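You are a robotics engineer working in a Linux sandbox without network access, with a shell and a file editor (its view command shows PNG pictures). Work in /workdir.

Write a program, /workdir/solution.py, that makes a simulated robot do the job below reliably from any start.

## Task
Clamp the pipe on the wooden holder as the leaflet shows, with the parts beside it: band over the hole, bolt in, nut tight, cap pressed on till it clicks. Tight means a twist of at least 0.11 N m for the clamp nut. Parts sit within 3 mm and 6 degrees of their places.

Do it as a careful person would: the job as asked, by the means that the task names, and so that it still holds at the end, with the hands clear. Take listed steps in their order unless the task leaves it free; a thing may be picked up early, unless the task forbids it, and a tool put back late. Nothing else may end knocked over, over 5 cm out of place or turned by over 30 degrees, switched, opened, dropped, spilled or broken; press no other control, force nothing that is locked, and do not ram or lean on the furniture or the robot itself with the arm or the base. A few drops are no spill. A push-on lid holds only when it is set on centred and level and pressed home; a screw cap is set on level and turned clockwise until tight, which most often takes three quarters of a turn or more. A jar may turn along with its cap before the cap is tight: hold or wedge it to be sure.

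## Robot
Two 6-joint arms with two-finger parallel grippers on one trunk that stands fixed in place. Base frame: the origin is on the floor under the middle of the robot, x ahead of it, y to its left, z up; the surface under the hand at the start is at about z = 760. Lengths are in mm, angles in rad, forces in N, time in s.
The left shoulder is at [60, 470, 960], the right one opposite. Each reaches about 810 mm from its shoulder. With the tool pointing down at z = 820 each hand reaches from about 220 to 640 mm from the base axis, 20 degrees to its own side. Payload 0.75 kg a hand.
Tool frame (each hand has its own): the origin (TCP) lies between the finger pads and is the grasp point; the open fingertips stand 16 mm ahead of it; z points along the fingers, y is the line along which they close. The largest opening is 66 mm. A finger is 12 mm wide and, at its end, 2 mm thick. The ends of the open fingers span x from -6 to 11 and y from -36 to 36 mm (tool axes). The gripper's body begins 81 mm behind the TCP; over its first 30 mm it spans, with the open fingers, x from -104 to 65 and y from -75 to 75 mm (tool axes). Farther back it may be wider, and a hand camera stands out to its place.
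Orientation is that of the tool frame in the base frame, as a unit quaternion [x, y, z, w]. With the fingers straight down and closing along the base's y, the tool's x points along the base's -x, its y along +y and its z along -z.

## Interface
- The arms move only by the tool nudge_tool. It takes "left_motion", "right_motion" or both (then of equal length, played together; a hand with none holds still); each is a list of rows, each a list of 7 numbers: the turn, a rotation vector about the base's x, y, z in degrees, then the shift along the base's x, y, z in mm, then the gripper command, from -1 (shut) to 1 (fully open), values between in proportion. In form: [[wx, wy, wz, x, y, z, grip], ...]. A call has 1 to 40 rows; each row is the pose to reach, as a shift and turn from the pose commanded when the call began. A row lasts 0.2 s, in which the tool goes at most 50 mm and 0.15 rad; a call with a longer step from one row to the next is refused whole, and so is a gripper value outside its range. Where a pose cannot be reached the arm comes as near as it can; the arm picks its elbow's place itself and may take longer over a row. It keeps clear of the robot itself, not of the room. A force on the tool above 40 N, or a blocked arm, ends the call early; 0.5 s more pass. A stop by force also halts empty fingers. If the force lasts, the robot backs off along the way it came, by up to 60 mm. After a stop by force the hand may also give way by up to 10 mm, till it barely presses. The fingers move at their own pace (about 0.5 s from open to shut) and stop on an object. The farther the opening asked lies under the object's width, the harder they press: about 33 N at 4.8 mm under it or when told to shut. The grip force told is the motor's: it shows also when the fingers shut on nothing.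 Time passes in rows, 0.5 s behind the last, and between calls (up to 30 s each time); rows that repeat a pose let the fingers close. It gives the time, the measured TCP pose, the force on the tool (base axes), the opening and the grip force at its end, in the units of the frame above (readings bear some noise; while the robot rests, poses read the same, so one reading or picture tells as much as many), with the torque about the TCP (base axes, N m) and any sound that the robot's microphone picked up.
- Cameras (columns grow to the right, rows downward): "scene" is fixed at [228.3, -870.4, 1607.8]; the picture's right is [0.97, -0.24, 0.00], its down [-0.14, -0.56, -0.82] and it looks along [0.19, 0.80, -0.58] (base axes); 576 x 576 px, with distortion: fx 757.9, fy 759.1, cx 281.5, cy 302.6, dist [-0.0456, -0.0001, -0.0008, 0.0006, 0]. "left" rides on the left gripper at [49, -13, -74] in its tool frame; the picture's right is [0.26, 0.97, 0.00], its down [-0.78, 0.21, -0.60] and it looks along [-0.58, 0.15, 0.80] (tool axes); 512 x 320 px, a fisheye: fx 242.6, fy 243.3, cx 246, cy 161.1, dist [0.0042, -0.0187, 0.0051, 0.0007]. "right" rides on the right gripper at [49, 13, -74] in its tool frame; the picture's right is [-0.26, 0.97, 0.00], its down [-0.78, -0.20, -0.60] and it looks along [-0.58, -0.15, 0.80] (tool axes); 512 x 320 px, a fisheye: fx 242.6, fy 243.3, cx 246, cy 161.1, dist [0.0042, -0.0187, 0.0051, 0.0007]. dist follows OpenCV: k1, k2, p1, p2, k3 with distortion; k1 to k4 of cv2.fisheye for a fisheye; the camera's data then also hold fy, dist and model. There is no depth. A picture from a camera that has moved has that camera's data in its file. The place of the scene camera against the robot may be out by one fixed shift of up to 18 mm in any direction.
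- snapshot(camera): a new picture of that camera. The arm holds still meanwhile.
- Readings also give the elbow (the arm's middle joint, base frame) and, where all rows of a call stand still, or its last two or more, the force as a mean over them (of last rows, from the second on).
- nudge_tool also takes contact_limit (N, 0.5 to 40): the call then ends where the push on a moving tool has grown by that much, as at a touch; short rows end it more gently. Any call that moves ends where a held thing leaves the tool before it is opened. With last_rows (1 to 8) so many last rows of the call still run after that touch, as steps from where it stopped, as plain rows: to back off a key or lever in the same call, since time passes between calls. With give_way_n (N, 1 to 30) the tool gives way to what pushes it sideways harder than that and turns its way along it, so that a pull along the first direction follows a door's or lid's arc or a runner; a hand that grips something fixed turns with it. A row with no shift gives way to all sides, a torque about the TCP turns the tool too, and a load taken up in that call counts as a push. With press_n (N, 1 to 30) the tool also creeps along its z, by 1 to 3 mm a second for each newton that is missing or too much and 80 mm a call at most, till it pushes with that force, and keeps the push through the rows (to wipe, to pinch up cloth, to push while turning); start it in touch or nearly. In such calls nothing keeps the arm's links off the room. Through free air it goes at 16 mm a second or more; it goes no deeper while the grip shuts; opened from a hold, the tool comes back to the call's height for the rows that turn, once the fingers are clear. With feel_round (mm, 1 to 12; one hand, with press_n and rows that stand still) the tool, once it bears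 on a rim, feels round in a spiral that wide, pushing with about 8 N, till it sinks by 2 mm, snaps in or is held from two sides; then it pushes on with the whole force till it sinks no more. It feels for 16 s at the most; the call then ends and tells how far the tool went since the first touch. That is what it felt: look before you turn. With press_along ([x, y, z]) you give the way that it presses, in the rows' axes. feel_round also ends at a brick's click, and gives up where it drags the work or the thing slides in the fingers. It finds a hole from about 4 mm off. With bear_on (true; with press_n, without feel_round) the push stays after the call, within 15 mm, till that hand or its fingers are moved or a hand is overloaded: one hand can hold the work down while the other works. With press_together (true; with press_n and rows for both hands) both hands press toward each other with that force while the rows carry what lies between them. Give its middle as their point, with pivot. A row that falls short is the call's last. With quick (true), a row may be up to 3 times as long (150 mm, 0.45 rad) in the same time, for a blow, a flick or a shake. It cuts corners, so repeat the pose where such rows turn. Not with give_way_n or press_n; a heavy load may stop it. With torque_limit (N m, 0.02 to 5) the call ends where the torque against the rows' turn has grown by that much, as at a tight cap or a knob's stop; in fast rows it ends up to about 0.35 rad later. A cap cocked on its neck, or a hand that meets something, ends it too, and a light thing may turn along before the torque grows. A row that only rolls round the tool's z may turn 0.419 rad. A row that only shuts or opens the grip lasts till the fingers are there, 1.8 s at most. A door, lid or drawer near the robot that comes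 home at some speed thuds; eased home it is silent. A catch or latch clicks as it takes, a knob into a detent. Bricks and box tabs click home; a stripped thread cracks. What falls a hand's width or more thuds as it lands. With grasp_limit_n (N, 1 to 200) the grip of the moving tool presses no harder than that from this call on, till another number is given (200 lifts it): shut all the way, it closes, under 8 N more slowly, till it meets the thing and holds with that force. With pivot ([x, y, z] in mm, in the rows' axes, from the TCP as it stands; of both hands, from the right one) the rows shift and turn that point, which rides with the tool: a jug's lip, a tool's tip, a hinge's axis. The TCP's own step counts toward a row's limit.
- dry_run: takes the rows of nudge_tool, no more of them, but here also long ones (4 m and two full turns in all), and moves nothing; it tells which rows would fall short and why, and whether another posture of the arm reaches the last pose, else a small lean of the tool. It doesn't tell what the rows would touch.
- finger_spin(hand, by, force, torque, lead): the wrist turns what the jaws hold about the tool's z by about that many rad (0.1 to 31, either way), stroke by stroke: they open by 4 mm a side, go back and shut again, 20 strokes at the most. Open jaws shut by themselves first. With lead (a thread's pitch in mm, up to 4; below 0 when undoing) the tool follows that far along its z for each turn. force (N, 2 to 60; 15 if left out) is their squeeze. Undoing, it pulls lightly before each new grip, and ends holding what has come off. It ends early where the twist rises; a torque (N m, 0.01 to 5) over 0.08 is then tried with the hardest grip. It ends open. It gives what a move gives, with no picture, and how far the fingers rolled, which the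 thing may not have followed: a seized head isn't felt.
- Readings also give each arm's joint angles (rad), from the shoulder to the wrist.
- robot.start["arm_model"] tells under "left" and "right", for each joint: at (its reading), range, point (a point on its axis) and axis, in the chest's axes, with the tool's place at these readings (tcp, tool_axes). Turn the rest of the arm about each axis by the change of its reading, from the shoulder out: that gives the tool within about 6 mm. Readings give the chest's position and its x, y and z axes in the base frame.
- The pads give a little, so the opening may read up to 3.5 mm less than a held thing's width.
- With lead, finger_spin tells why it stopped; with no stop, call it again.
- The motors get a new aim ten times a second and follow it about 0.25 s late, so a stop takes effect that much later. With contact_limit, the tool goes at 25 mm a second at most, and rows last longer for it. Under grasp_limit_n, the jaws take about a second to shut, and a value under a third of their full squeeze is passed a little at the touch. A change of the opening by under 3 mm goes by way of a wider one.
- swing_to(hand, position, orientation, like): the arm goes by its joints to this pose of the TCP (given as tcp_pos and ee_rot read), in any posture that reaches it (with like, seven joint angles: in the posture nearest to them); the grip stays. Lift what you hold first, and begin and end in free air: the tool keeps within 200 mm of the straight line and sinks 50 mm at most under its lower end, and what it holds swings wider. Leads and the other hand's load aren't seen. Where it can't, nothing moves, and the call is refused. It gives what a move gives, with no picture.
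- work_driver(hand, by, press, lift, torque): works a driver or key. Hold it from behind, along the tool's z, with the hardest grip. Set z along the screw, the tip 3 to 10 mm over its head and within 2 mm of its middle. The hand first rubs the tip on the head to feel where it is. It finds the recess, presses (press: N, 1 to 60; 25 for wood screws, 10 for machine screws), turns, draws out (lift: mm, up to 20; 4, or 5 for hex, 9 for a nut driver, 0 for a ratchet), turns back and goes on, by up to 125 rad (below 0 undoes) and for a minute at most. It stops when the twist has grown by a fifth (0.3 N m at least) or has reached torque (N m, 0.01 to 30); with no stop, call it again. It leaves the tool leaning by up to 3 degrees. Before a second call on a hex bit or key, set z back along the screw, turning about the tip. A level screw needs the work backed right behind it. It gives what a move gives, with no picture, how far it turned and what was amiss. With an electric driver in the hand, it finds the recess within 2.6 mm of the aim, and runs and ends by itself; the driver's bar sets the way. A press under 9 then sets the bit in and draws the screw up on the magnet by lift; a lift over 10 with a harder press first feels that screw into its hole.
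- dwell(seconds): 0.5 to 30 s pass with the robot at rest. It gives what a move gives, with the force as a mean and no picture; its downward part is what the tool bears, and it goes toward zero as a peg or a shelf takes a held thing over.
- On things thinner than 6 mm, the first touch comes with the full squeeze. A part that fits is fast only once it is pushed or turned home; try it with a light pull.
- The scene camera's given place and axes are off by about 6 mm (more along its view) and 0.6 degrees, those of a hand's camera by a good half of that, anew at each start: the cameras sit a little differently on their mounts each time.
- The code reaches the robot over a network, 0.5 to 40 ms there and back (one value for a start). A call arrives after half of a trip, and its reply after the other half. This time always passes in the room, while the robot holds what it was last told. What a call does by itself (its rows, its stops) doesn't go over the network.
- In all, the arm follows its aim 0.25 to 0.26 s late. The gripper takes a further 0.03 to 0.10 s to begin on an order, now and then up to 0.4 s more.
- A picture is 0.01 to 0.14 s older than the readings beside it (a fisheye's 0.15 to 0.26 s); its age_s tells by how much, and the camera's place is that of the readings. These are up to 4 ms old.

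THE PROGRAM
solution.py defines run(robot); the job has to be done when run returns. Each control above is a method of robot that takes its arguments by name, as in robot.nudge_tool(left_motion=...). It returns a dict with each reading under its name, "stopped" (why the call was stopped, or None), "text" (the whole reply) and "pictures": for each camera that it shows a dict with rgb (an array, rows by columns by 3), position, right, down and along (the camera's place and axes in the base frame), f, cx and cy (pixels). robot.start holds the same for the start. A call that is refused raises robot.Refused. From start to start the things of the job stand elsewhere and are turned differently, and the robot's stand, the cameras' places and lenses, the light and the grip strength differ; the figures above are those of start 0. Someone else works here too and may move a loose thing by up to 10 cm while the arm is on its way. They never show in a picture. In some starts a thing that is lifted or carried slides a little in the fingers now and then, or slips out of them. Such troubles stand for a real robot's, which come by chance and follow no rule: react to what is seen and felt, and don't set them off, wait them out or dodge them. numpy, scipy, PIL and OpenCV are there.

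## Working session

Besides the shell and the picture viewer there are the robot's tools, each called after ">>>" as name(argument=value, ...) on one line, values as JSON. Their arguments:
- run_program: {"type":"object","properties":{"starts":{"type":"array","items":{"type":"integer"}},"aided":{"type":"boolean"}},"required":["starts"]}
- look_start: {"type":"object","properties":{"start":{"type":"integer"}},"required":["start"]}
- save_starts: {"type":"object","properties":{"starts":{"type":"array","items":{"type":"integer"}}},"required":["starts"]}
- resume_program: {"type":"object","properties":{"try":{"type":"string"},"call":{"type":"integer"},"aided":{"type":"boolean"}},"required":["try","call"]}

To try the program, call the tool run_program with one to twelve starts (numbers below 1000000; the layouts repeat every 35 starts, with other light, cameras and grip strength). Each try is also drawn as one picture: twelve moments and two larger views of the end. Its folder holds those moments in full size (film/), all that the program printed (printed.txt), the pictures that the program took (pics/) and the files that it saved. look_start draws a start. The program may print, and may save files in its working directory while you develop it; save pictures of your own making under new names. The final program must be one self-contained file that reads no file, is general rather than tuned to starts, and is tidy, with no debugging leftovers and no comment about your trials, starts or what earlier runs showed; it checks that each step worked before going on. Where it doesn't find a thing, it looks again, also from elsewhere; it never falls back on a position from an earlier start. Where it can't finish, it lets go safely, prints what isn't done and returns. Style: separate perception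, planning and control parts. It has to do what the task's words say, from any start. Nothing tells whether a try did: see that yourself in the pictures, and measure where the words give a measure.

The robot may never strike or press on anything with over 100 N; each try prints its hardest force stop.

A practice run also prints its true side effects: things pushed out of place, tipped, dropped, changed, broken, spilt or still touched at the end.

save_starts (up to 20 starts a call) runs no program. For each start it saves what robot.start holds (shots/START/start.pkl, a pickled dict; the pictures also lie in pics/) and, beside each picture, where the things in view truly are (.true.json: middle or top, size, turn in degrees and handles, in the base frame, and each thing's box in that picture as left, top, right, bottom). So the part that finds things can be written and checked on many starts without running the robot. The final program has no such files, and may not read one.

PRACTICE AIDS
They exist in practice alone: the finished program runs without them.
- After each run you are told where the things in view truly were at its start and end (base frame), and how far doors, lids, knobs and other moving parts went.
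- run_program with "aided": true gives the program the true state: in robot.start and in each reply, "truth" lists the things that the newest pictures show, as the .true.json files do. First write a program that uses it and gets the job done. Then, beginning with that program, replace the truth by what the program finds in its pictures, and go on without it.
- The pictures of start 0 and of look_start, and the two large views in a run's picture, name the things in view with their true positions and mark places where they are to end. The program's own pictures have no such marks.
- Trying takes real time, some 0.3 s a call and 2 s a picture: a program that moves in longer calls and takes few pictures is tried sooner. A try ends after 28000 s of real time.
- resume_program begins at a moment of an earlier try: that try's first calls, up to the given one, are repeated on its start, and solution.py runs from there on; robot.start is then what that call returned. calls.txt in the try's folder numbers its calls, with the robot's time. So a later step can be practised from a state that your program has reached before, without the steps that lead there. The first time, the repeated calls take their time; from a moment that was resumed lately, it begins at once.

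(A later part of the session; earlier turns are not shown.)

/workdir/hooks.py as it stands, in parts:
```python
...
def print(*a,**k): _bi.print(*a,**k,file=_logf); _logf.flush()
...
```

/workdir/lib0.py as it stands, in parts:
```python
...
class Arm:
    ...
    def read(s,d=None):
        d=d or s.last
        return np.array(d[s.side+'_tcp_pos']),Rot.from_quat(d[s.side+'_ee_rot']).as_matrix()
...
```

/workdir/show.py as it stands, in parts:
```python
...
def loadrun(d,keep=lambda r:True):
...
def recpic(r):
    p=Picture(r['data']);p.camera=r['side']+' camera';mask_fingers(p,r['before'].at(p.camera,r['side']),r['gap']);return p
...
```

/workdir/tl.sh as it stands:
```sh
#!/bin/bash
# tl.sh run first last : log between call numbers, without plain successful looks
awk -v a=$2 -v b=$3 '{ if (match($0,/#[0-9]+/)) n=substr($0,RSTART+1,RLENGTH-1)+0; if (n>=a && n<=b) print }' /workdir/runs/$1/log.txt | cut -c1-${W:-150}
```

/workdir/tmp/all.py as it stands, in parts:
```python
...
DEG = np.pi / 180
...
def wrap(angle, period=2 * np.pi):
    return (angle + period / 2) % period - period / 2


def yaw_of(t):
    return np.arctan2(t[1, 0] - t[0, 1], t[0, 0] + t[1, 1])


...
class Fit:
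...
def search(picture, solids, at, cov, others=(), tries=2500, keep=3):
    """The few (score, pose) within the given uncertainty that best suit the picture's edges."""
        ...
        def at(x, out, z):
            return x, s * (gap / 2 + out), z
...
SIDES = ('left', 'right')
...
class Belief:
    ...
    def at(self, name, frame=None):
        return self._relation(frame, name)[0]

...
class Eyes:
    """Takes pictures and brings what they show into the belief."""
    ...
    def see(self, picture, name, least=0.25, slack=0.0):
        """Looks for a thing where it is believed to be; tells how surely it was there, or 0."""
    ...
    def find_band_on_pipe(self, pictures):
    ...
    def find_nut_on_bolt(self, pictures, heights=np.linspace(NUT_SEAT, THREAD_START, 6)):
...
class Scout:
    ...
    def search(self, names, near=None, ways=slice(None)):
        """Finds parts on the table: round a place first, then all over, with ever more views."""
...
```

View /workdir/tmp/a.png

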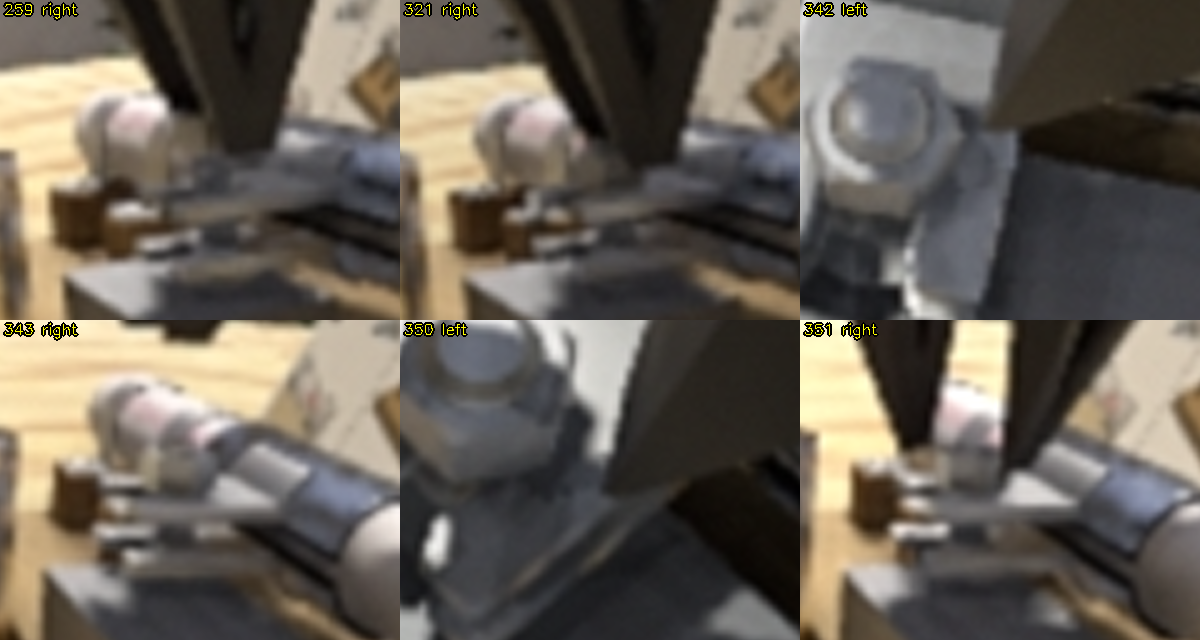

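```bash
cd /workdir; cat > tmp/s1.py <<'EOF'
import re,glob
for f in sorted(glob.glob('runs/02[012]_start*/log.txt')):
    L=open(f).read().split('\n');tot=None;q=None;out=[]
    for l in L:
        if l.startswith('START_NUT'): tot=0;q=None
        m=re.search(r'roll (-?\d+) (True|False) q5 (-?[\d.]+) lag \S+ M (\S+) gap ([\d.]+)',l)
        if m and tot is not None:
            a,ok,q5,M,g=int(m[1]),m[2]=='True',float(m[3]),float(m[4]),float(m[5])
            if g<17 and a>5:
                tot+= a if ok else (q5-q)*57.3 if q is not None else 0
                if not ok: out.append('%.2f'%(tot/360))
            q=q5
    print(f,out)
EOF
python3 tmp/s1.py; W=150 ./tl.sh 022_start2 289 470 | grep -v " r band ok\|CENTRE"
```

```text
runs/020_start0/log.txt ['6.21']
runs/020_start18/log.txt []
runs/020_start27/log.txt []
runs/020_start3/log.txt ['6.04']
runs/020_start33/log.txt ['6.06']
runs/020_start5/log.txt ['6.08', '6.13']
runs/021_start11/log.txt ['6.16']
runs/021_start14/log.txt ['6.08']
runs/021_start18/log.txt ['6.07']
runs/021_start2/log.txt ['5.60']
runs/021_start25/log.txt ['5.78']
runs/021_start4/log.txt ['6.07']
runs/022_start11/log.txt ['6.08', '7.26', '7.43']
runs/022_start12/log.txt ['6.38']
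runs/022_start2/log.txt []
runs/022_start25/log.txt ['0.77', '5.98']
runs/022_start34/log.txt ['6.05']
runs/022_start5/log.txt ['6.21']
  #289 r bolt ok 0.25 n49 d0.4/1 (-34.8 -0.6 38.7) t1 y-0 E(0.7 0.1 0.7) T t0 y90
  #289 review {'band': np.True_, 'bolt': np.True_}
FIT_NUT  #289 t718
INSPECT nut #289 t718
  #291 r nut ok 0.53 n68 d1.0/1 (-158.7 -37.3 0.1) t0 y-29 E(1.6 0.4 0.2) T t0 y-30
  #293 r nut ok 0.45 n68 d0.5/2 (-158.7 -37.2 0.1) t0 y-36 E(1.6 0.5 0.2) T t0 y-30
  #293 plan nut ('left', 3, False)
PICK left nut #293 t728
  #297 l nut ok 0.45 n68 d0.6/0 (-158.7 -37.0 0.1) t0 y-96 E(1.6 0.7 0.2) T t0 y-30
  #299 l nut ok 0.53 n68 d0.7/1 (-158.5 -36.9 0.1) t0 y-95 E(1.9 0.8 0.2) T t0 y-30
  #302 l nut ok 0.48 n68 d0.3/0 (-158.4 -36.9 0.1) t0 y-95 E(1.9 0.8 0.3) T t0 y-30
  #303 step l (-0.8 0.4 -2.2)(0.2 0.3 -0.7) F(-5 10 3) tip(-159.3 -38.3 1.0)
  #304 settle l True n1 q2 1.09 (-0.6 -0.0 -0.4)(0.1 0.3 -0.6) F(-5 6 0)
  #305 set_gap l 13.5 f 32.5
  #307 l nut ok 0.40 n34 d0.6/1 (-159.7 -38.0 35.0) t1 y-95 E(1.7 0.7 0.2) T t0 y-34 slip(0 -0 0 0 -1 1)
START_NUT  #307 t756
  #309 l band ok 0.43 n179 d0.4/1 (0.1 -0.6 49.4) r-1.0 y-0 E(1.4 0.1 -0.9) T t0 y0
  #309 l nut ok 0.25 n34 d0.5/1 (-35.5 -2.3 93.6) t1 y-46 E(1.8 -0.6 -0.3) T t1 y15 slip(0 -0 1 0 -1 0)
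  #312 line l (-1.5 -0.3 -2.3)(0.4 0.3 -0.4) F(-12 12 0) tip(-34.0 -2.7 77.9)
  #313 l band ok 0.34 n167 d0.4/1 (0.1 -0.6 49.4) r-0.7 y-0 E(1.4 0.1 -0.8) T t0 y0
  #313 l nut ok 0.29 n34 d0.1/0 (-35.3 -1.1 76.7) t0 y-45 E(1.0 -0.4 -0.1) T t2 y15 slip(0 -0 1 0 -2 0)
  #314 r nut ok 0.43 n39 d0.8/1 (-35.8 -0.9 77.2) t1 y-46 E(0.6 -0.2 0.4) T t2 y15 slip(-0 -1 1 -1 -1 -0)
  #316 settle l True n2 q2 0.63 (-1.1 -0.4 1.2)(-0.4 0.7 -0.6) F(6 -6 1)
  #317 l band ok 0.36 n168 d0.3/1 (0.0 -0.4 49.3) r-1.5 y0 E(1.3 0.3 -1.2) T t0 y0
  #317 l nut ok 0.31 n34 d0.1/0 (-34.6 -1.3 76.0) t1 y-46 E(1.7 -0.5 2.1) T t2 y15 slip(0 -1 1 -1 -2 -0)
  #318 r nut ok 0.38 n36 d0.9/0 (-35.0 -1.0 76.7) t1 y-46 E(1.3 -0.2 2.8) T t2 y15 slip(-0 -1 2 -1 -2 -0)
  #320 settle l True n2 q2 0.64 (-0.5 0.4 -1.6)(-0.8 0.1 -0.2) F(11 -11 -1)
  #321 step l (0.2 -1.2 4.7)(-0.9 0.2 -0.2) F(-12 13 5) tip(-31.5 -3.7 68.9)
  #322 roll 60 True q5 0.984 lag 5 M 0.15 gap 13.6 tip(-37.6 -6.4 68.8) F(-12 11 -2)
  #323 step l (-0.8 0.2 -0.3)(0.2 0.2 -0.5) F(-1 1 -4) tip(-38.5 -6.2 75.5)
  #324 l band ok 0.30 n142 d1.7/2 (0.2 -3.8 49.4) r18.9 y-0 E(1.4 -1.1 -0.4) T t19 y0
  #324 l nut ok 0.32 n34 d0.3/1 (-37.9 -3.4 74.8) t8 y-105 E(0.8 0.2 0.9) T t9 y-44 slip(-0 -1 2 -1 -2 0)
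  #325 r nut ok 0.41 n68 d1.3/0 (-37.7 -4.0 73.6) t8 y-105 E(1.0 -0.4 -0.3) T t9 y-44 slip(0 -0 1 -2 -2 -0)
  #326 step l (-3.5 -0.9 1.6)(0.7 0.4 -0.5) F(-6 6 0) tip(-38.5 -3.2 68.6)
  #328 l band ok 0.32 n151 d0.4/2 (0.0 -0.6 49.4) r0.8 y-0 E(1.3 -0.9 -0.4) T t0 y0
TIGHTEN  #329 t826
  #331 settle l True n2 q2 0.68 (-0.6 0.2 -0.8)(2.3 0.3 -0.0) F(13 -14 -1)
  #332 roll -120 True q5 -1.101 lag -15 M -0.10 gap 24.0 tip(-35.9 -1.5 64.3) F(8 -10 -1)
  #336 settle l True n4 q2 0.68 (-0.8 0.5 -0.6)(2.3 0.4 0.3) F(-6 7 -2)
  #337 set_gap l 13.1 f 33.5
  #338 step l (-2.2 -2.2 -1.2)(-0.1 -0.8 -0.3) F(8 -10 1) tip(-35.8 -2.6 66.8)
  #339 step l (-4.6 -2.0 0.9)(0.1 -0.6 -0.3) F(1 -2 0) tip(-35.8 -4.5 67.7)
  #340 step l (-5.2 -3.4 -0.4)(-0.0 -1.1 -0.6) F(-6 6 -1) tip(-35.7 -7.9 67.4)
  #341 step l (-0.9 -2.6 -1.4)(1.7 -0.2 -0.0) F(-3 5 -2) tip(-36.6 -2.6 65.9)
  #342 step l (-0.9 -1.0 0.7)(1.2 -0.0 0.0) F(-6 8 -2) tip(-37.5 1.7 66.7)
  #343 step l (0.2 -1.3 1.6)(-0.7 -0.1 -0.1) F(4 -6 0) tip(-37.4 -1.2 68.3)
  #344 roll 120 True q5 0.986 lag 4 M 0.14 gap 13.2 tip(-40.4 -2.7 68.8) F(-5 5 -1)
  #346 l band ok 0.32 n173 d2.2/3 (0.1 -4.5 49.4) r7.3 y-0 E(1.6 -0.8 0.5) T t6 y0
  #350 settle l False n3 q2 0.66 (0.2 -1.8 3.7)(1.3 0.8 -0.3) F(2 -2 2)
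  #351 roll -120 True q5 -1.056 lag -13 M -0.06 gap 24.3 tip(-38.0 -7.3 69.4) F(8 -9 0)
  #353 settle l True n2 q2 0.68 (0.2 -0.4 -1.0)(1.7 0.3 0.0) F(-3 4 -2)
  #354 set_gap l 13.4 f 33.1
  #355 step l (-4.3 -3.1 0.3)(-0.2 -1.1 -0.5) F(5 -8 0) tip(-37.9 -8.2 66.0)
  #356 step l (-6.6 -2.1 -0.8)(0.3 -1.2 -0.5) F(4 -8 1) tip(-37.1 -10.2 65.3)
  #357 step l (-6.5 -1.3 -0.1)(0.4 -0.9 -0.3) F(-6 5 -0) tip(-37.0 -11.4 65.1)
  #358 step l (-2.0 -2.5 -0.0)(2.3 0.1 0.1) F(-6 8 -2) tip(-39.0 -3.2 65.1)
  #359 step l (-0.1 -3.7 -0.1)(0.6 -0.3 -0.1) F(10 -13 1) tip(-39.1 -1.8 65.1)
  #360 step l (-0.1 -2.7 -0.2)(0.6 -0.2 -0.2) F(10 -12 1) tip(-39.3 -0.3 64.8)
  #361 roll 120 True q5 1.028 lag -1 M 0.10 gap 13.3 tip(-40.8 -1.7 67.5) F(2 -5 0)
  #363 l band ok 0.31 n174 d1.9/3 (0.1 -3.9 49.4) r7.2 y-0 E(1.5 -0.2 0.4) T t6 y0
  #366 settle l True n2 q2 0.69 (-0.6 -0.5 0.1)(2.0 0.5 0.2) F(4 -6 -0)
  #367 roll -120 True q5 -0.997 lag -15 M -0.10 gap 24.5 tip(-39.4 -5.7 66.6) F(1 -2 -1)
  #369 settle l True n2 q2 0.69 (-0.0 -1.0 0.6)(1.9 -0.1 0.3) F(-1 1 -1)
  #370 set_gap l 13.7 f 32.9
  #371 step l (-3.0 -2.6 1.9)(-0.2 -1.4 -0.1) F(0 -1 -1) tip(-36.5 -6.6 68.6)
  #372 step l (-5.3 -1.7 0.2)(-0.0 -0.7 -0.3) F(-6 6 -2) tip(-35.7 -8.3 68.9)
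  #373 step l (-4.9 -2.5 -1.9)(-0.0 -0.9 -0.4) F(8 -12 1) tip(-35.4 -10.8 67.0)
  #374 step l (-1.0 -4.1 -0.2)(2.0 -0.1 0.0) F(-1 0 0) tip(-36.4 -4.4 66.7)
  #375 step l (-1.9 -1.2 2.0)(1.7 0.1 -0.1) F(-8 8 -2) tip(-38.3 1.5 68.7)
  #376 step l (0.0 -0.2 -1.4)(-0.6 -0.0 -0.0) F(8 -10 -1) tip(-38.3 -0.5 67.3)
  #377 roll 120 True q5 1.084 lag 5 M 0.16 gap 13.6 tip(-38.7 0.4 67.2) F(2 -3 -1)
  #379 l band ok 0.32 n163 d1.9/3 (0.1 -3.1 49.5) r6.8 y-0 E(1.5 -0.4 0.4) T t7 y0
  #383 settle l False n3 q2 0.69 (0.5 -0.6 4.2)(1.6 0.3 -0.1) F(-3 4 1)
  #384 roll -120 True q5 -0.951 lag -13 M -0.06 gap 24.4 tip(-37.5 -5.7 69.7) F(0 -1 -1)
  #386 settle l True n2 q2 0.70 (0.4 -1.5 0.1)(1.6 -0.4 0.1) F(7 -8 -0)
  #387 set_gap l 13.6 f 32.7
  #388 step l (-2.9 -0.1 0.8)(0.2 -0.5 -0.2) F(-10 12 0) tip(-36.4 -5.1 66.3)
  #389 step l (-4.2 -1.9 -0.7)(-0.1 -1.0 -0.3) F(8 -12 2) tip(-34.7 -7.0 65.6)
  #390 step l (-3.9 -0.7 -0.1)(0.2 -0.7 -0.3) F(8 -10 4) tip(-34.3 -7.7 65.6)
  #391 step l (-0.9 -4.4 -0.0)(0.7 -0.3 -0.3) F(9 -11 -0) tip(-35.3 -6.6 65.6)
  #392 step l (-1.7 -1.5 0.4)(2.0 0.1 -0.2) F(-7 7 0) tip(-37.0 -0.6 65.9)
  #393 step l (0.4 -0.6 1.5)(-0.5 -0.1 -0.1) F(-1 1 0) tip(-36.6 -2.7 67.4)
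  #394 roll 120 True q5 1.138 lag 6 M 0.14 gap 13.3 tip(-39.9 -4.1 66.4) F(-4 2 -2)
  #396 l band ok 0.26 n163 d0.7/3 (0.1 -5.3 49.4) r7.5 y0 E(0.5 -0.7 -0.5) T t8 y0
  #398 roll -120 True q5 -0.942 lag -11 M -0.08 gap 24.1 tip(-38.8 -5.7 65.2) F(1 -1 -1)
  #399 set_gap l 13.4 f 33.0
  #400 step l (-3.9 -1.3 -0.0)(0.1 -0.9 -0.4) F(-2 2 0) tip(-37.3 -6.9 65.2)
  #401 step l (-5.5 -3.1 0.5)(-0.1 -1.2 -0.5) F(3 -4 0) tip(-35.9 -9.9 65.8)
  #402 step l (-5.9 -2.3 -0.2)(0.0 -0.7 -0.4) F(-8 11 -1) tip(-36.2 -12.2 65.5)
  #403 step l (-0.7 -2.6 0.2)(2.6 -0.1 0.3) F(-1 1 0) tip(-36.9 -2.9 65.7)
  #404 step l (-1.1 -1.7 -0.6)(1.2 -0.1 -0.1) F(-0 2 -0) tip(-38.1 0.7 65.1)
  #405 step l (-0.0 -0.4 0.0)(-0.4 -0.0 -0.0) F(10 -12 1) tip(-38.1 -0.7 65.2)
  #406 roll 120 True q5 1.136 lag 2 M 0.14 gap 13.2 tip(-41.0 -1.7 65.1) F(-4 5 -2)
  #408 l band ok 0.33 n171 d1.9/2 (0.1 -2.1 49.4) r6.2 y-0 E(1.5 -0.4 -0.8) T t7 y0
  #412 settle l True n3 q2 0.70 (0.9 -0.4 2.4)(1.1 1.0 0.0) F(3 -4 1)
  #413 roll -120 True q5 -0.838 lag -13 M -0.08 gap 24.5 tip(-38.8 -3.5 67.1) F(0 -0 -1)
  #414 settle l True n1 q2 0.72 (-0.4 -0.0 -1.3)(1.2 1.1 0.2) F(-1 2 -1)
  #415 set_gap l 0.1 f 23.2
  #417 set_gap l 0.0 f 26.2
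Setback: the fingers did not find the nut.
FREE_HANDS  #418 t1000
TAKE_STOCK nut #422 t1013
  #424 r bolt ok 0.25 n30 d0.3/0 (-43.1 -2.4 43.6) t7 y-0 E(-3.8 0.3 5.4) T t25 y-89
  #424 r nut ok 0.19 n68 d3.2/5 (-45.4 -2.6 66.7) t6 y15 E(-14.7 0.1 2.8) T t25 y75
  #426 r bolt ok 0.18 n23 d0.5/1 (-41.7 -1.5 42.5) t6 y-0 E(-2.9 1.2 4.4) T t25 y-89
  #426 r nut ok 0.18 n68 d3.8/2 (-42.8 -2.6 62.1) t5 y11 E(-12.1 0.0 -1.7) T t25 y75
  #428 r bolt ok 0.19 n36 d0.1/0 (-38.4 -2.0 43.2) t8 y-0 E(0.9 0.7 5.1) T t25 y-89
  #428 r nut ok 0.15 n68 d1.5/1 (-35.1 -2.3 72.9) t8 y31 E(-4.1 0.3 9.0) T t25 y75
  #428 review {'band': np.True_, 'bolt': np.True_, 'nut': np.False_}
FIT_NUT  #428 t1032
REACH_FOR_NUT  #428 t1032
  #433 l band ok 0.37 n107 d0.5/2 (0.1 -1.8 49.4) r5.3 y-0 E(1.5 -0.1 -0.1) T t6 y0
  #433 l nut NO 0.12 n60 d0.0/0 (-43.8 -1.7 65.7) t6 y0 E(-13.1 1.0 1.8) T t25 y75
  #436 settle l True n1 q2 0.72 (0.4 -1.0 1.7)(-0.2 -0.4 -0.1) F(6 -7 0)
  #438 roll 60 True q5 0.173 lag 4 M 0.10 gap 24.0 tip(-47.0 -2.4 68.3) F(-2 2 0)
  #439 set_gap l 0.0 f 26.0
  #445 settle l False n5 q2 0.73 (0.6 -1.1 4.6)(0.1 -0.4 -0.1) F(7 -9 5)
Setback: the fingers did not get to the nut.
FREE_HANDS  #445 t1075
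TAKE_STOCK nut #448 t1090
  #450 r bolt ok 0.20 n25 d0.7/0 (-42.5 -2.4 43.7) t8 y0 E(-3.2 0.3 5.6) T t26 y-90
  #450 r nut ok 0.19 n68 d3.6/4 (-46.6 -2.7 66.8) t6 y17 E(-15.9 -1.0 2.9) T t26 y73
  #452 r bolt ok 0.24 n23 d0.5/0 (-42.2 -1.7 42.6) t6 y-0 E(-3.3 1.0 4.5) T t26 y-90
  #452 r nut ok 0.20 n68 d3.6/2 (-43.1 -2.4 60.7) t5 y11 E(-12.5 -0.8 -3.2) T t26 y73
  #454 r bolt ok 0.19 n36 d0.1/0 (-39.4 -2.4 43.5) t8 y0 E(0.0 0.3 5.4) T t26 y-90
  #454 r nut ok 0.15 n65 d1.0/1 (-37.6 -1.7 62.9) t8 y50 E(-6.7 0.1 -1.0) T t26 y73
  #454 review {'band': np.True_, 'bolt': np.True_, 'nut': np.False_}
FIT_NUT  #454 t1108
REACH_FOR_NUT  #454 t1108
  #459 l band ok 0.28 n103 d0.4/1 (0.1 -2.2 49.4) r6.8 y0 E(1.5 0.5 0.3) T t6 y0
  #459 l nut NO 0.13 n68 d0.0/0 (-44.1 -2.2 62.9) t7 y50 E(-13.2 -0.5 -1.0) T t26 y73
  #462 settle l True n1 q2 0.73 (0.1 -0.1 0.2)(-0.1 -0.1 -0.2) F(-7 8 0)
  #464 settle l True n1 q2 0.74 (0.0 -0.3 -0.9)(0.2 0.1 -0.0) F(7 -8 0)
  #465 roll 60 True q5 0.351 lag 3 M 0.12 gap 24.2 tip(-46.4 -2.5 66.5) F(-7 8 0)
  #466 settle l True n1 q2 0.74 (0.1 -0.1 0.9)(0.3 -0.1 -0.1) F(3 -5 -0)
  #467 set_gap l 0.4 f 25.8
  #470 settle l True n2 q2 0.75 (-0.9 -1.2 -0.5)(0.4 -0.3 -0.2) F(7 -8 -1)
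```

```bash
cd /workdir; cat show.py | head -60; cat > tmp/n1.py <<'EOF'
from show import *
import copy
class A:
    def __init__(s,g): s.gap=g;s.holding=None
for run in sys.argv[1:]:
    R=loadrun('runs/'+run,lambda r:'release' in r['where'])
    out=[]
    for a,b in zip(R[::2],R[1::2]):
        T=dict(a['truth']);T.update(b['truth']);H=a['H']
        if 'nut' not in T: continue
        t=T['nut']['centre']-H+(1.3,0,-4.15)
        row=[]
        for use in ((0,),(1,),(0,1)):
            B=copy.deepcopy(b['before']);E=Eyes(None,B,{s:A(b['gaps'][s]) for s in SIDES})
            ps=[]
            for r in (a,b):
                p=recpic(r);p.side=r['side'];p.camera=p.side+' camera';ps.append(p);E.see(p,'holder')
            E.find_band_on_pipe(ps)
            h=B.at('nut','holder');x0=h[0,3]
            s=E.find_nut_on_bolt([ps[i] for i in use],[h[2,3]])
            n=B.at('nut','holder');row.append('%5.1f %5.1f %4.0f s%.2f'%(n[0,3]-t[0],n[1,3]-t[1],wrap(yaw_of(n)/DEG-T['nut']['yaw']-90,60),s))
        print(run,a['no'],'T(%.1f %.1f %.1f) t%d'%(*t,T['nut']['tilt']),'prior %.1f z%.1f y%.0f |'%(x0-t[0],h[2,3]-t[2],wrap(yaw_of(h)/DEG-T['nut']['yaw']-90,60)),' | '.join(row),flush=True)
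EOF
./py tmp/n1.py 022_start11 022_start25 022_start5 022_start12 022_start2 022_start34 2>&1 | cut -c5-170
```

```text
"""python3 show.py rundir [first last | n1,n2] [scale] [zoom name]"""
from dev import *
import sys
def stream(f):
    with open(f,'rb') as h:
        while True:
            try: yield pickle.load(h)
            except (EOFError,pickle.UnpicklingError): return
def loadrun(d,keep=lambda r:True):
    if os.path.exists(d+'/pics.stream'):
        R={}
        for x in stream(d+'/pics.stream'):
            if x['kind']=='pic':
                if keep(x): x['data']['rgb']=cv2.imdecode(x['data']['rgb'],1);x['after']=x['before'];x['fits']={};R[x['key']]=x
            elif x['key'] in R: r=R[x['key']];r['after']=x['after'];r['fits'][x['name']]=x['fit']
        R=list(R.values())
    else: R=pickle.load(open(d+'/pics.pkl','rb'))
    for r in R:
        for k in('before','after'):
            b=Belief();b.__dict__.update(r[k]);r[k]=b
            if b.cov is None: b.cov=np.zeros((6*len(b.slots),)*2)
    return R
def recpic(r):
    p=Picture(r['data']);p.camera=r['side']+' camera';mask_fingers(p,r['before'].at(p.camera,r['side']),r['gap']);return p
def items(r,names=None,which='after'):
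    B=r[which];cam=r['side']+' camera';N=[n for n in SHAPES if n in B.known]
    return [(SHAPES[n],B.at(n,cam),[(B.at(o,n),SHAPES[o]) for o in N if o!=n],(0,0,255) if n!='holder' else (255,0,0)) for n in (names or r['fits']) if n in N]
if __name__=='__main__':
    R=loadrun(sys.argv[1]);sel=sys.argv[2];zoom=sys.argv[3] if len(sys.argv)>3 else None
    if '-' in sel: a,b=map(int,sel.split('-'));R=[r for r in R if a<=r['no']<=b]
    else: R=[r for r in R if r['no'] in list(map(int,sel.split(',')))]
    ims=[];raw=os.environ.get('RAW');sc=float(os.environ.get('SC',3 if zoom else 1))
    for r in R:
        p=recpic(r);it=[] if raw else items(r)
        if zoom:
            c=p.project(apply(r['after'].at(zoom.split(':')[0],p.camera),eval(zoom.split(':')[1]) if ':' in zoom else [0,0,0]))
            ims.append(draw(p,it,sc,c,(400,320),'%d %s'%(r['no'],r['side'])))
        else: ims.append(draw(p,it,sc,label='%d %s'%(r['no'],r['side'])))
    sheet(ims,min(len(ims),int(os.environ.get('COLS',4 if zoom else 3))))
start11 250 T(-34.0 0.3 66.8) t0 prior 1.0 z1.2 y-1 |  -0.6   0.8    3 s0.35 |   1.1  -0.4  -26 s0.21 |  -0.2   0.3   -1 s0.35
start11 258 T(-34.0 -1.7 64.8) t0 prior 0.2 z1.1 y-4 |   0.2  -0.2    1 s0.26 |  -1.7  -0.5   12 s0.26 |   0.1  -0.2    1 s0.26
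start11 269 T(-34.0 0.3 63.9) t0 prior 0.2 z0.7 y-3 |   0.5  -0.4   -3 s0.30 |  -1.0  -0.4   12 s0.34 |   0.9  -0.3   -3 s0.30
start11 278 T(-35.0 -1.7 62.9) t0 prior 1.2 z0.5 y-4 |   1.3  -0.3    1 s0.29 |   1.4  -0.4   12 s0.27 |   1.7  -0.1    7 s0.31
start11 288 T(-35.0 -0.7 60.9) t0 prior 1.1 z1.0 y-6 |   0.9  -0.1    0 s0.28 |  -0.1  -0.4   11 s0.20 |   0.7  -0.2    4 s0.26
start11 297 T(-35.0 -0.7 59.9) t0 prior 1.1 z0.6 y-5 |   0.2  -0.3    1 s0.26 |   0.1  -0.3   10 s0.25 |   0.2  -0.4    5 s0.26
start11 306 T(-35.0 -1.7 58.9) t0 prior 1.1 z0.2 y-3 |   0.4  -0.2    3 s0.21 |   0.6  -0.4   14 s0.22 |   0.1  -0.2    3 s0.21
start11 320 T(-34.0 0.3 56.9) t0 prior 0.0 z0.8 y-3 |   0.1  -0.3   -2 s0.26 |  -0.8  -0.5   -4 s0.22 |  -0.4  -0.3   -2 s0.26
start11 350 T(-35.0 18.3 56.9) t0 prior 1.1 z0.2 y2 |   0.8   0.7    0 s0.25 |  -0.5   0.6   28 s0.27 |   0.6   0.6    4 s0.26
start11 382 T(-35.0 6.3 57.9) t0 prior 1.3 z0.0 y3 |   0.3   0.4   -2 s0.23 |   0.7   0.5   24 s0.34 |   0.4   1.0   19 s0.32
start11 395 T(-38.0 0.3 56.9) t0 prior 2.9 z1.3 y-4 |   0.5  -0.6   -0 s0.18 |   1.0  -0.6  -20 s0.28 |  -0.0  -0.2   -1 s0.32
start11 411 T(-37.0 -0.7 56.9) t0 prior 1.2 z1.7 y-17 |   0.0  -0.3   -0 s0.15 |   0.2  -0.0  -19 s0.30 |  -0.1  -0.6  -14 s0.29
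start11 489 T(-38.0 -16.7 56.9) t0 prior 1.3 z0.3 y4 |   0.4  -0.6    2 s0.28 |  -2.9  -0.8   16 s0.25 |  -0.1  -0.8    2 s0.28
start11 508 T(-36.0 -1.7 56.9) t0 prior 0.8 z1.8 y-11 |  -1.0   0.0   -2 s0.17 |   0.3   0.3  -12 s0.22 |  -1.0   0.0   -2 s0.17
start25 338 T(-36.0 -2.7 66.8) t0 prior 2.3 z1.0 y-4 |   0.3   0.3    0 s0.34 |   2.7  -0.9   -9 s0.20 |   0.5  -0.2    0 s0.34
start25 365 T(-43.0 -5.7 65.8) t0 prior 2.4 z2.1 y-8 |   1.1   0.8    5 s0.26 |   2.0  -1.1   -4 s0.24 |   0.8   0.3    6 s0.26
start25 381 T(-34.0 0.3 63.9) t0 prior 0.4 z1.3 y-3 |   0.1   0.7   -3 s0.27 |  -1.5   0.5   13 s0.32 |  -0.2   0.7   -2 s0.27
start25 391 T(-34.0 0.3 62.9) t0 prior 0.4 z1.1 y-4 |   0.2   0.7    0 s0.25 |  -1.2   0.3   10 s0.32 |  -0.3   0.5    6 s0.27
start25 401 T(-34.0 -0.7 61.9) t0 prior 0.5 z0.9 y-3 |   0.5   0.1   -0 s0.28 |  -2.7  -0.2   11 s0.29 |   0.2   0.0   -1 s0.28
start25 411 T(-36.0 -2.7 59.9) t0 prior 2.4 z1.4 y-4 |   0.6   0.6    1 s0.29 |   0.5   0.2    9 s0.30 |   0.7   0.5    4 s0.29
start25 423 T(-34.0 0.3 58.9) t0 prior 0.3 z1.1 y-2 |   0.0   0.9    1 s0.26 |  -1.6   0.6   11 s0.28 |  -0.1   0.8    1 s0.26
start25 436 T(-34.0 2.3 57.9) t0 prior 0.4 z1.0 y-4 |   0.2   0.1   -1 s0.27 |  -0.2  -0.3    9 s0.25 |   0.2   0.2    3 s0.27
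start25 452 T(-34.0 0.3 56.9) t0 prior 0.4 z1.2 y-2 |   0.3  -0.1   -2 s0.22 |   0.6   0.1   16 s0.25 |   0.3  -0.1   -1 s0.24
start25 465 T(-34.0 2.3 56.9) t0 prior 0.2 z0.9 y-3 |   0.1  -0.5   -0 s0.23 |  -4.2  -0.4   30 s0.37 |   0.1  -0.5   -0 s0.23
start25 477 T(-34.0 0.3 56.9) t1 prior 0.2 z0.8 y-2 |  -0.3   0.4    0 s0.25 |   0.2   0.6  -11 s0.31 |   0.0   0.3    0 s0.25
start5 294 T(-35.0 2.3 66.8) t0 prior 3.2 z3.4 y-0 |  -3.8   0.5    9 s0.22 |   0.9  -1.3   14 s0.22 |   0.4  -0.6   -4 s0.15
start5 308 T(-35.0 0.3 65.8) t0 prior 1.0 z-0.2 y-1 |  -0.0  -0.7   -4 s0.23 |   0.3  -0.8   13 s0.23 |  -0.0  -0.5    2 s0.26
start5 318 T(-34.0 2.3 64.8) t0 prior -0.1 z0.1 y-1 |   0.1  -0.4   -1 s0.28 |   0.3  -0.7    3 s0.26 |   0.1  -0.3    2 s0.29
start5 329 T(-34.0 3.3 64.8) t0 prior -0.0 z-0.3 y-2 |  -0.2  -0.5   -3 s0.25 |  -0.5  -0.7    2 s0.31 |  -0.1  -0.4    1 s0.31
start5 341 T(-35.0 2.3 63.9) t0 prior 0.9 z0.1 y-2 |   0.8   0.0    2 s0.24 |   0.7  -0.6   -7 s0.21 |   0.8  -0.0    2 s0.24
start5 355 T(-35.0 1.3 63.9) t0 prior 0.9 z-0.4 y-2 |   0.2   0.1    2 s0.28 |  -0.5   0.0    2 s0.29 |   0.2   0.1    2 s0.28
start5 364 T(-35.0 1.3 62.9) t0 prior 0.9 z-0.0 y-2 |   0.1   0.0    1 s0.28 |   0.2  -0.0   14 s0.24 |   0.1   0.0    1 s0.28
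start5 376 T(-35.0 2.3 62.9) t0 prior 1.0 z-0.6 y-3 |   0.7  -0.2   -1 s0.28 |   0.7  -0.4    2 s0.23 |   0.5  -0.1    1 s0.29
start5 389 T(-35.0 1.3 61.9) t0 prior 0.8 z-0.1 y-2 |   0.5  -0.1    3 s0.24 |   0.0  -0.3    5 s0.16 |   0.4  -0.1    3 s0.24
start5 401 T(-35.0 4.3 61.9) t0 prior 1.0 z-0.5 y-1 |   0.6  -0.5   -2 s0.25 |   0.8  -0.8   14 s0.27 |   0.5  -0.4    2 s0.27
start5 412 T(-35.0 2.3 60.9) t0 prior 1.0 z-0.2 y-2 |   0.4  -0.7   -2 s0.26 |  -0.1  -1.1    3 s0.18 |   0.1  -0.7   -2 s0.26
start5 422 T(-34.0 2.3 60.9) t0 prior -0.0 z-0.6 y-2 |  -0.1  -0.8   -2 s0.25 |   0.2  -1.1   15 s0.22 |  -0.2  -0.7   -3 s0.25
start5 433 T(-36.0 3.3 59.9) t0 prior 2.0 z-0.3 y-2 |   0.5  -0.9   -2 s0.22 |   2.0  -1.1   15 s0.25 |   0.2  -0.9   -2 s0.26
start5 446 T(-35.0 3.3 59.9) t0 prior 1.0 z-0.7 y-2 |   0.7  -0.6   -2 s0.26 |   1.1  -0.7   13 s0.17 |   0.7  -0.5    2 s0.26
start5 460 T(-36.0 1.3 58.9) t0 prior 2.0 z-0.3 y-3 |   0.3  -0.7    2 s0.26 |  -2.2  -0.4  -14 s0.15 |   0.3  -0.8   -2 s0.26
start5 469 T(-34.0 2.3 58.9) t0 prior 0.0 z-1.0 y-2 |   0.1  -1.0   -1 s0.26 |   0.6  -0.9   26 s0.00 |   0.1  -1.1   -1 s0.26
start5 483 T(-34.0 2.3 57.9) t0 prior 0.1 z-0.1 y-2 |   0.4  -0.5    2 s0.27 |   1.0  -0.3   16 s0.23 |   0.4  -0.6    2 s0.27
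start5 493 T(-34.0 1.3 57.9) t0 prior 0.1 z-0.6 y-2 |   0.2  -0.4   -5 s0.21 |  -0.1  -0.4   15 s0.26 |   0.2  -0.3    3 s0.24
start5 507 T(-34.0 2.3 56.9) t0 prior 0.4 z0.7 y-5 |  -0.6  -0.2   -2 s0.17 |  -1.3   0.3    4 s0.23 |  -0.5  -0.0    2 s0.21
start5 515 T(-34.0 0.3 56.9) t0 prior 0.1 z0.1 y-6 |   0.1   0.4   -5 s0.21 |  -5.2   0.2  -25 s0.32 |  -0.1   0.3   -5 s0.20
start12 435 T(-34.0 3.3 66.8) t0 prior 1.1 z1.7 y-1 |   0.2   0.9    3 s0.24 |  -5.7  -0.6    6 s0.20 |  -1.1   0.2  -23 s0.26
start12 447 T(-34.0 -1.7 64.8) t0 prior 0.5 z2.2 y-5 |   0.9   0.2   -5 s0.25 |  -0.5   0.6   23 s0.00 |   0.9   0.2   -5 s0.25
start12 463 T(-34.0 -1.7 63.9) t0 prior 0.1 z1.0 y-2 |  -0.0  -0.0    1 s0.29 |  -2.4   0.2   20 s0.26 |  -0.0  -0.0    1 s0.38
start12 476 T(-35.0 -0.7 62.9) t0 prior 2.3 z3.0 y-1 |   3.5   0.4    5 s0.22 |   0.6  -0.4   17 s0.00 |   3.2   0.3   -1 s0.23
start12 491 T(-35.0 -1.7 61.9) t0 prior 1.3 z0.5 y-2 |   0.9   0.4    1 s0.33 |  -1.0   0.4   11 s0.32 |   0.8   0.4    1 s0.33
start12 503 T(-34.0 -1.7 60.9) t0 prior 0.2 z0.1 y-3 |   0.0  -0.0   -1 s0.30 |  -0.4  -0.3   -4 s0.30 |  -0.3  -0.2   -1 s0.29
start12 517 T(-34.0 0.3 58.9) t0 prior -0.1 z0.5 y-3 |  -0.2   0.3   -4 s0.25 |  -2.8   0.5   24 s0.32 |  -0.2   0.3   -4 s0.25
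start12 528 T(-34.0 0.3 57.9) t0 prior 0.1 z0.4 y-2 |  -0.2   0.0    2 s0.27 |   0.1   0.0   24 s0.24 |  -0.2  -0.1   -4 s0.26
start12 542 T(-35.0 1.3 56.9) t0 prior 1.4 z1.0 y-4 |   0.2   0.2    2 s0.17 |   1.4  -0.3  -23 s0.22 |   0.7   0.1  -19 s0.20
start12 549 T(-35.0 1.3 56.9) t0 prior 1.3 z0.2 y-2 |  -0.1  -0.2    0 s0.20 |   1.6  -0.1  -12 s0.32 |  -0.0  -0.3    0 s0.24
start2 328 T(-34.0 0.3 66.8) t0 prior -2.1 z1.3 y-2 |  -0.6   0.7    2 s0.27 |  -3.6  -0.6   22 s0.23 |  -0.5   0.1    2 s0.29
start2 346 T(-36.0 -3.7 65.8) t0 prior 0.2 z6.0 y-0 |   0.9  -0.6  -12 s0.00 |  -6.1  -0.5   -2 s0.24 |  -6.1  -0.5   -2 s0.24
start2 363 T(-36.0 -2.7 65.8) t0 prior -0.1 z5.9 y-1 |   0.6  -0.8   30 s0.00 |  -6.8  -0.7   -0 s0.25 |  -6.8  -0.7   -0 s0.25
start2 379 T(-36.0 -2.7 65.8) t0 prior 1.7 z4.8 y-0 |   4.8  -0.1    4 s0.00 |  -4.3  -0.1   14 s0.28 |   3.3   0.0   -7 s0.36
start2 396 T(-39.0 -4.7 65.8) t8 prior 3.2 z3.8 y-3 |   2.8  -0.8    3 s0.00 |  -3.3  -0.7   13 s0.24 |   0.7  -1.0  -27 s0.28
start2 408 T(-40.0 -0.7 64.8) t11 prior 2.6 z3.9 y-4 |   3.7  -1.3   15 s0.00 |  -4.0  -1.1    5 s0.21 |   4.7  -1.2   15 s0.30
start34 188 T(-34.0 0.3 66.8) t0 prior 0.9 z1.4 y-1 |  -1.1   0.4   -9 s0.27 |  -1.4  -0.8   25 s0.30 |  -1.0   0.2   23 s0.30
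start34 196 T(-35.0 -0.7 64.8) t0 prior 1.4 z1.4 y-7 |   1.5   0.0   -0 s0.29 |   0.3  -0.2    9 s0.34 |   1.3   0.0   -1 s0.30
start34 206 T(-35.0 -0.7 63.9) t0 prior 1.3 z1.1 y-5 |   1.6   0.1    2 s0.27 |  -0.3  -0.3   11 s0.43 |   1.3   0.1   10 s0.29
start34 214 T(-35.0 -1.7 62.9) t0 prior 1.3 z0.7 y-5 |   1.1  -0.2    1 s0.26 |   1.2  -0.6   12 s0.21 |   1.4  -0.4    9 s0.25
start34 224 T(-35.0 -0.7 60.9) t0 prior 1.2 z1.3 y-6 |   1.3  -0.2   -3 s0.29 |   1.4  -0.6   11 s0.24 |   1.0  -0.5    6 s0.28
start34 233 T(-34.0 -1.7 59.9) t0 prior 0.2 z0.9 y-7 |   0.4  -0.2   -0 s0.25 |  -2.3  -0.1   12 s0.22 |   0.4  -0.2   -3 s0.33
start34 245 T(-35.0 -2.7 58.9) t0 prior 1.1 z0.5 y-6 |   0.5   0.3    1 s0.25 |   0.4   0.1   10 s0.20 |   0.7   0.3   -0 s0.28
start34 258 T(-36.0 0.3 56.9) t0 prior 2.2 z1.5 y-9 |   0.6  -0.1   -2 s0.22 |   1.3  -0.3  -11 s0.27 |   0.8  -0.0   -2 s0.24
start34 273 T(-35.0 1.3 56.9) t0 prior 1.4 z1.7 y-7 |   0.3  -1.3    1 s0.24 |   1.0  -0.9  -19 s0.21 |   0.3  -0.8  -30 s0.20
start34 281 T(-35.0 1.3 56.9) t0 prior 1.3 z0.9 y-4 |  -0.1   0.3    1 s0.23 |   1.1   0.1  -19 s0.31 |  -0.1   0.3    1 s0.30
start34 291 T(-35.0 2.3 56.9) t0 prior 1.3 z0.7 y-2 |   0.1  -0.7    1 s0.24 |   1.4  -0.6  -18 s0.31 |   0.1  -0.6    1 s0.35
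start34 299 T(-35.0 0.3 56.9) t0 prior 1.3 z0.6 y-3 |   0.2   0.1    0 s0.21 |   1.4   0.4  -21 s0.24 |   0.2   0.2   -0 s0.27
```

```bash
cd /workdir; RAW=1 SC=6 COLS=3 ./py show.py runs/022_start2 329,347,364,397,409,428 "holder:(-34,0,55)"
```

```text
(no output)
```

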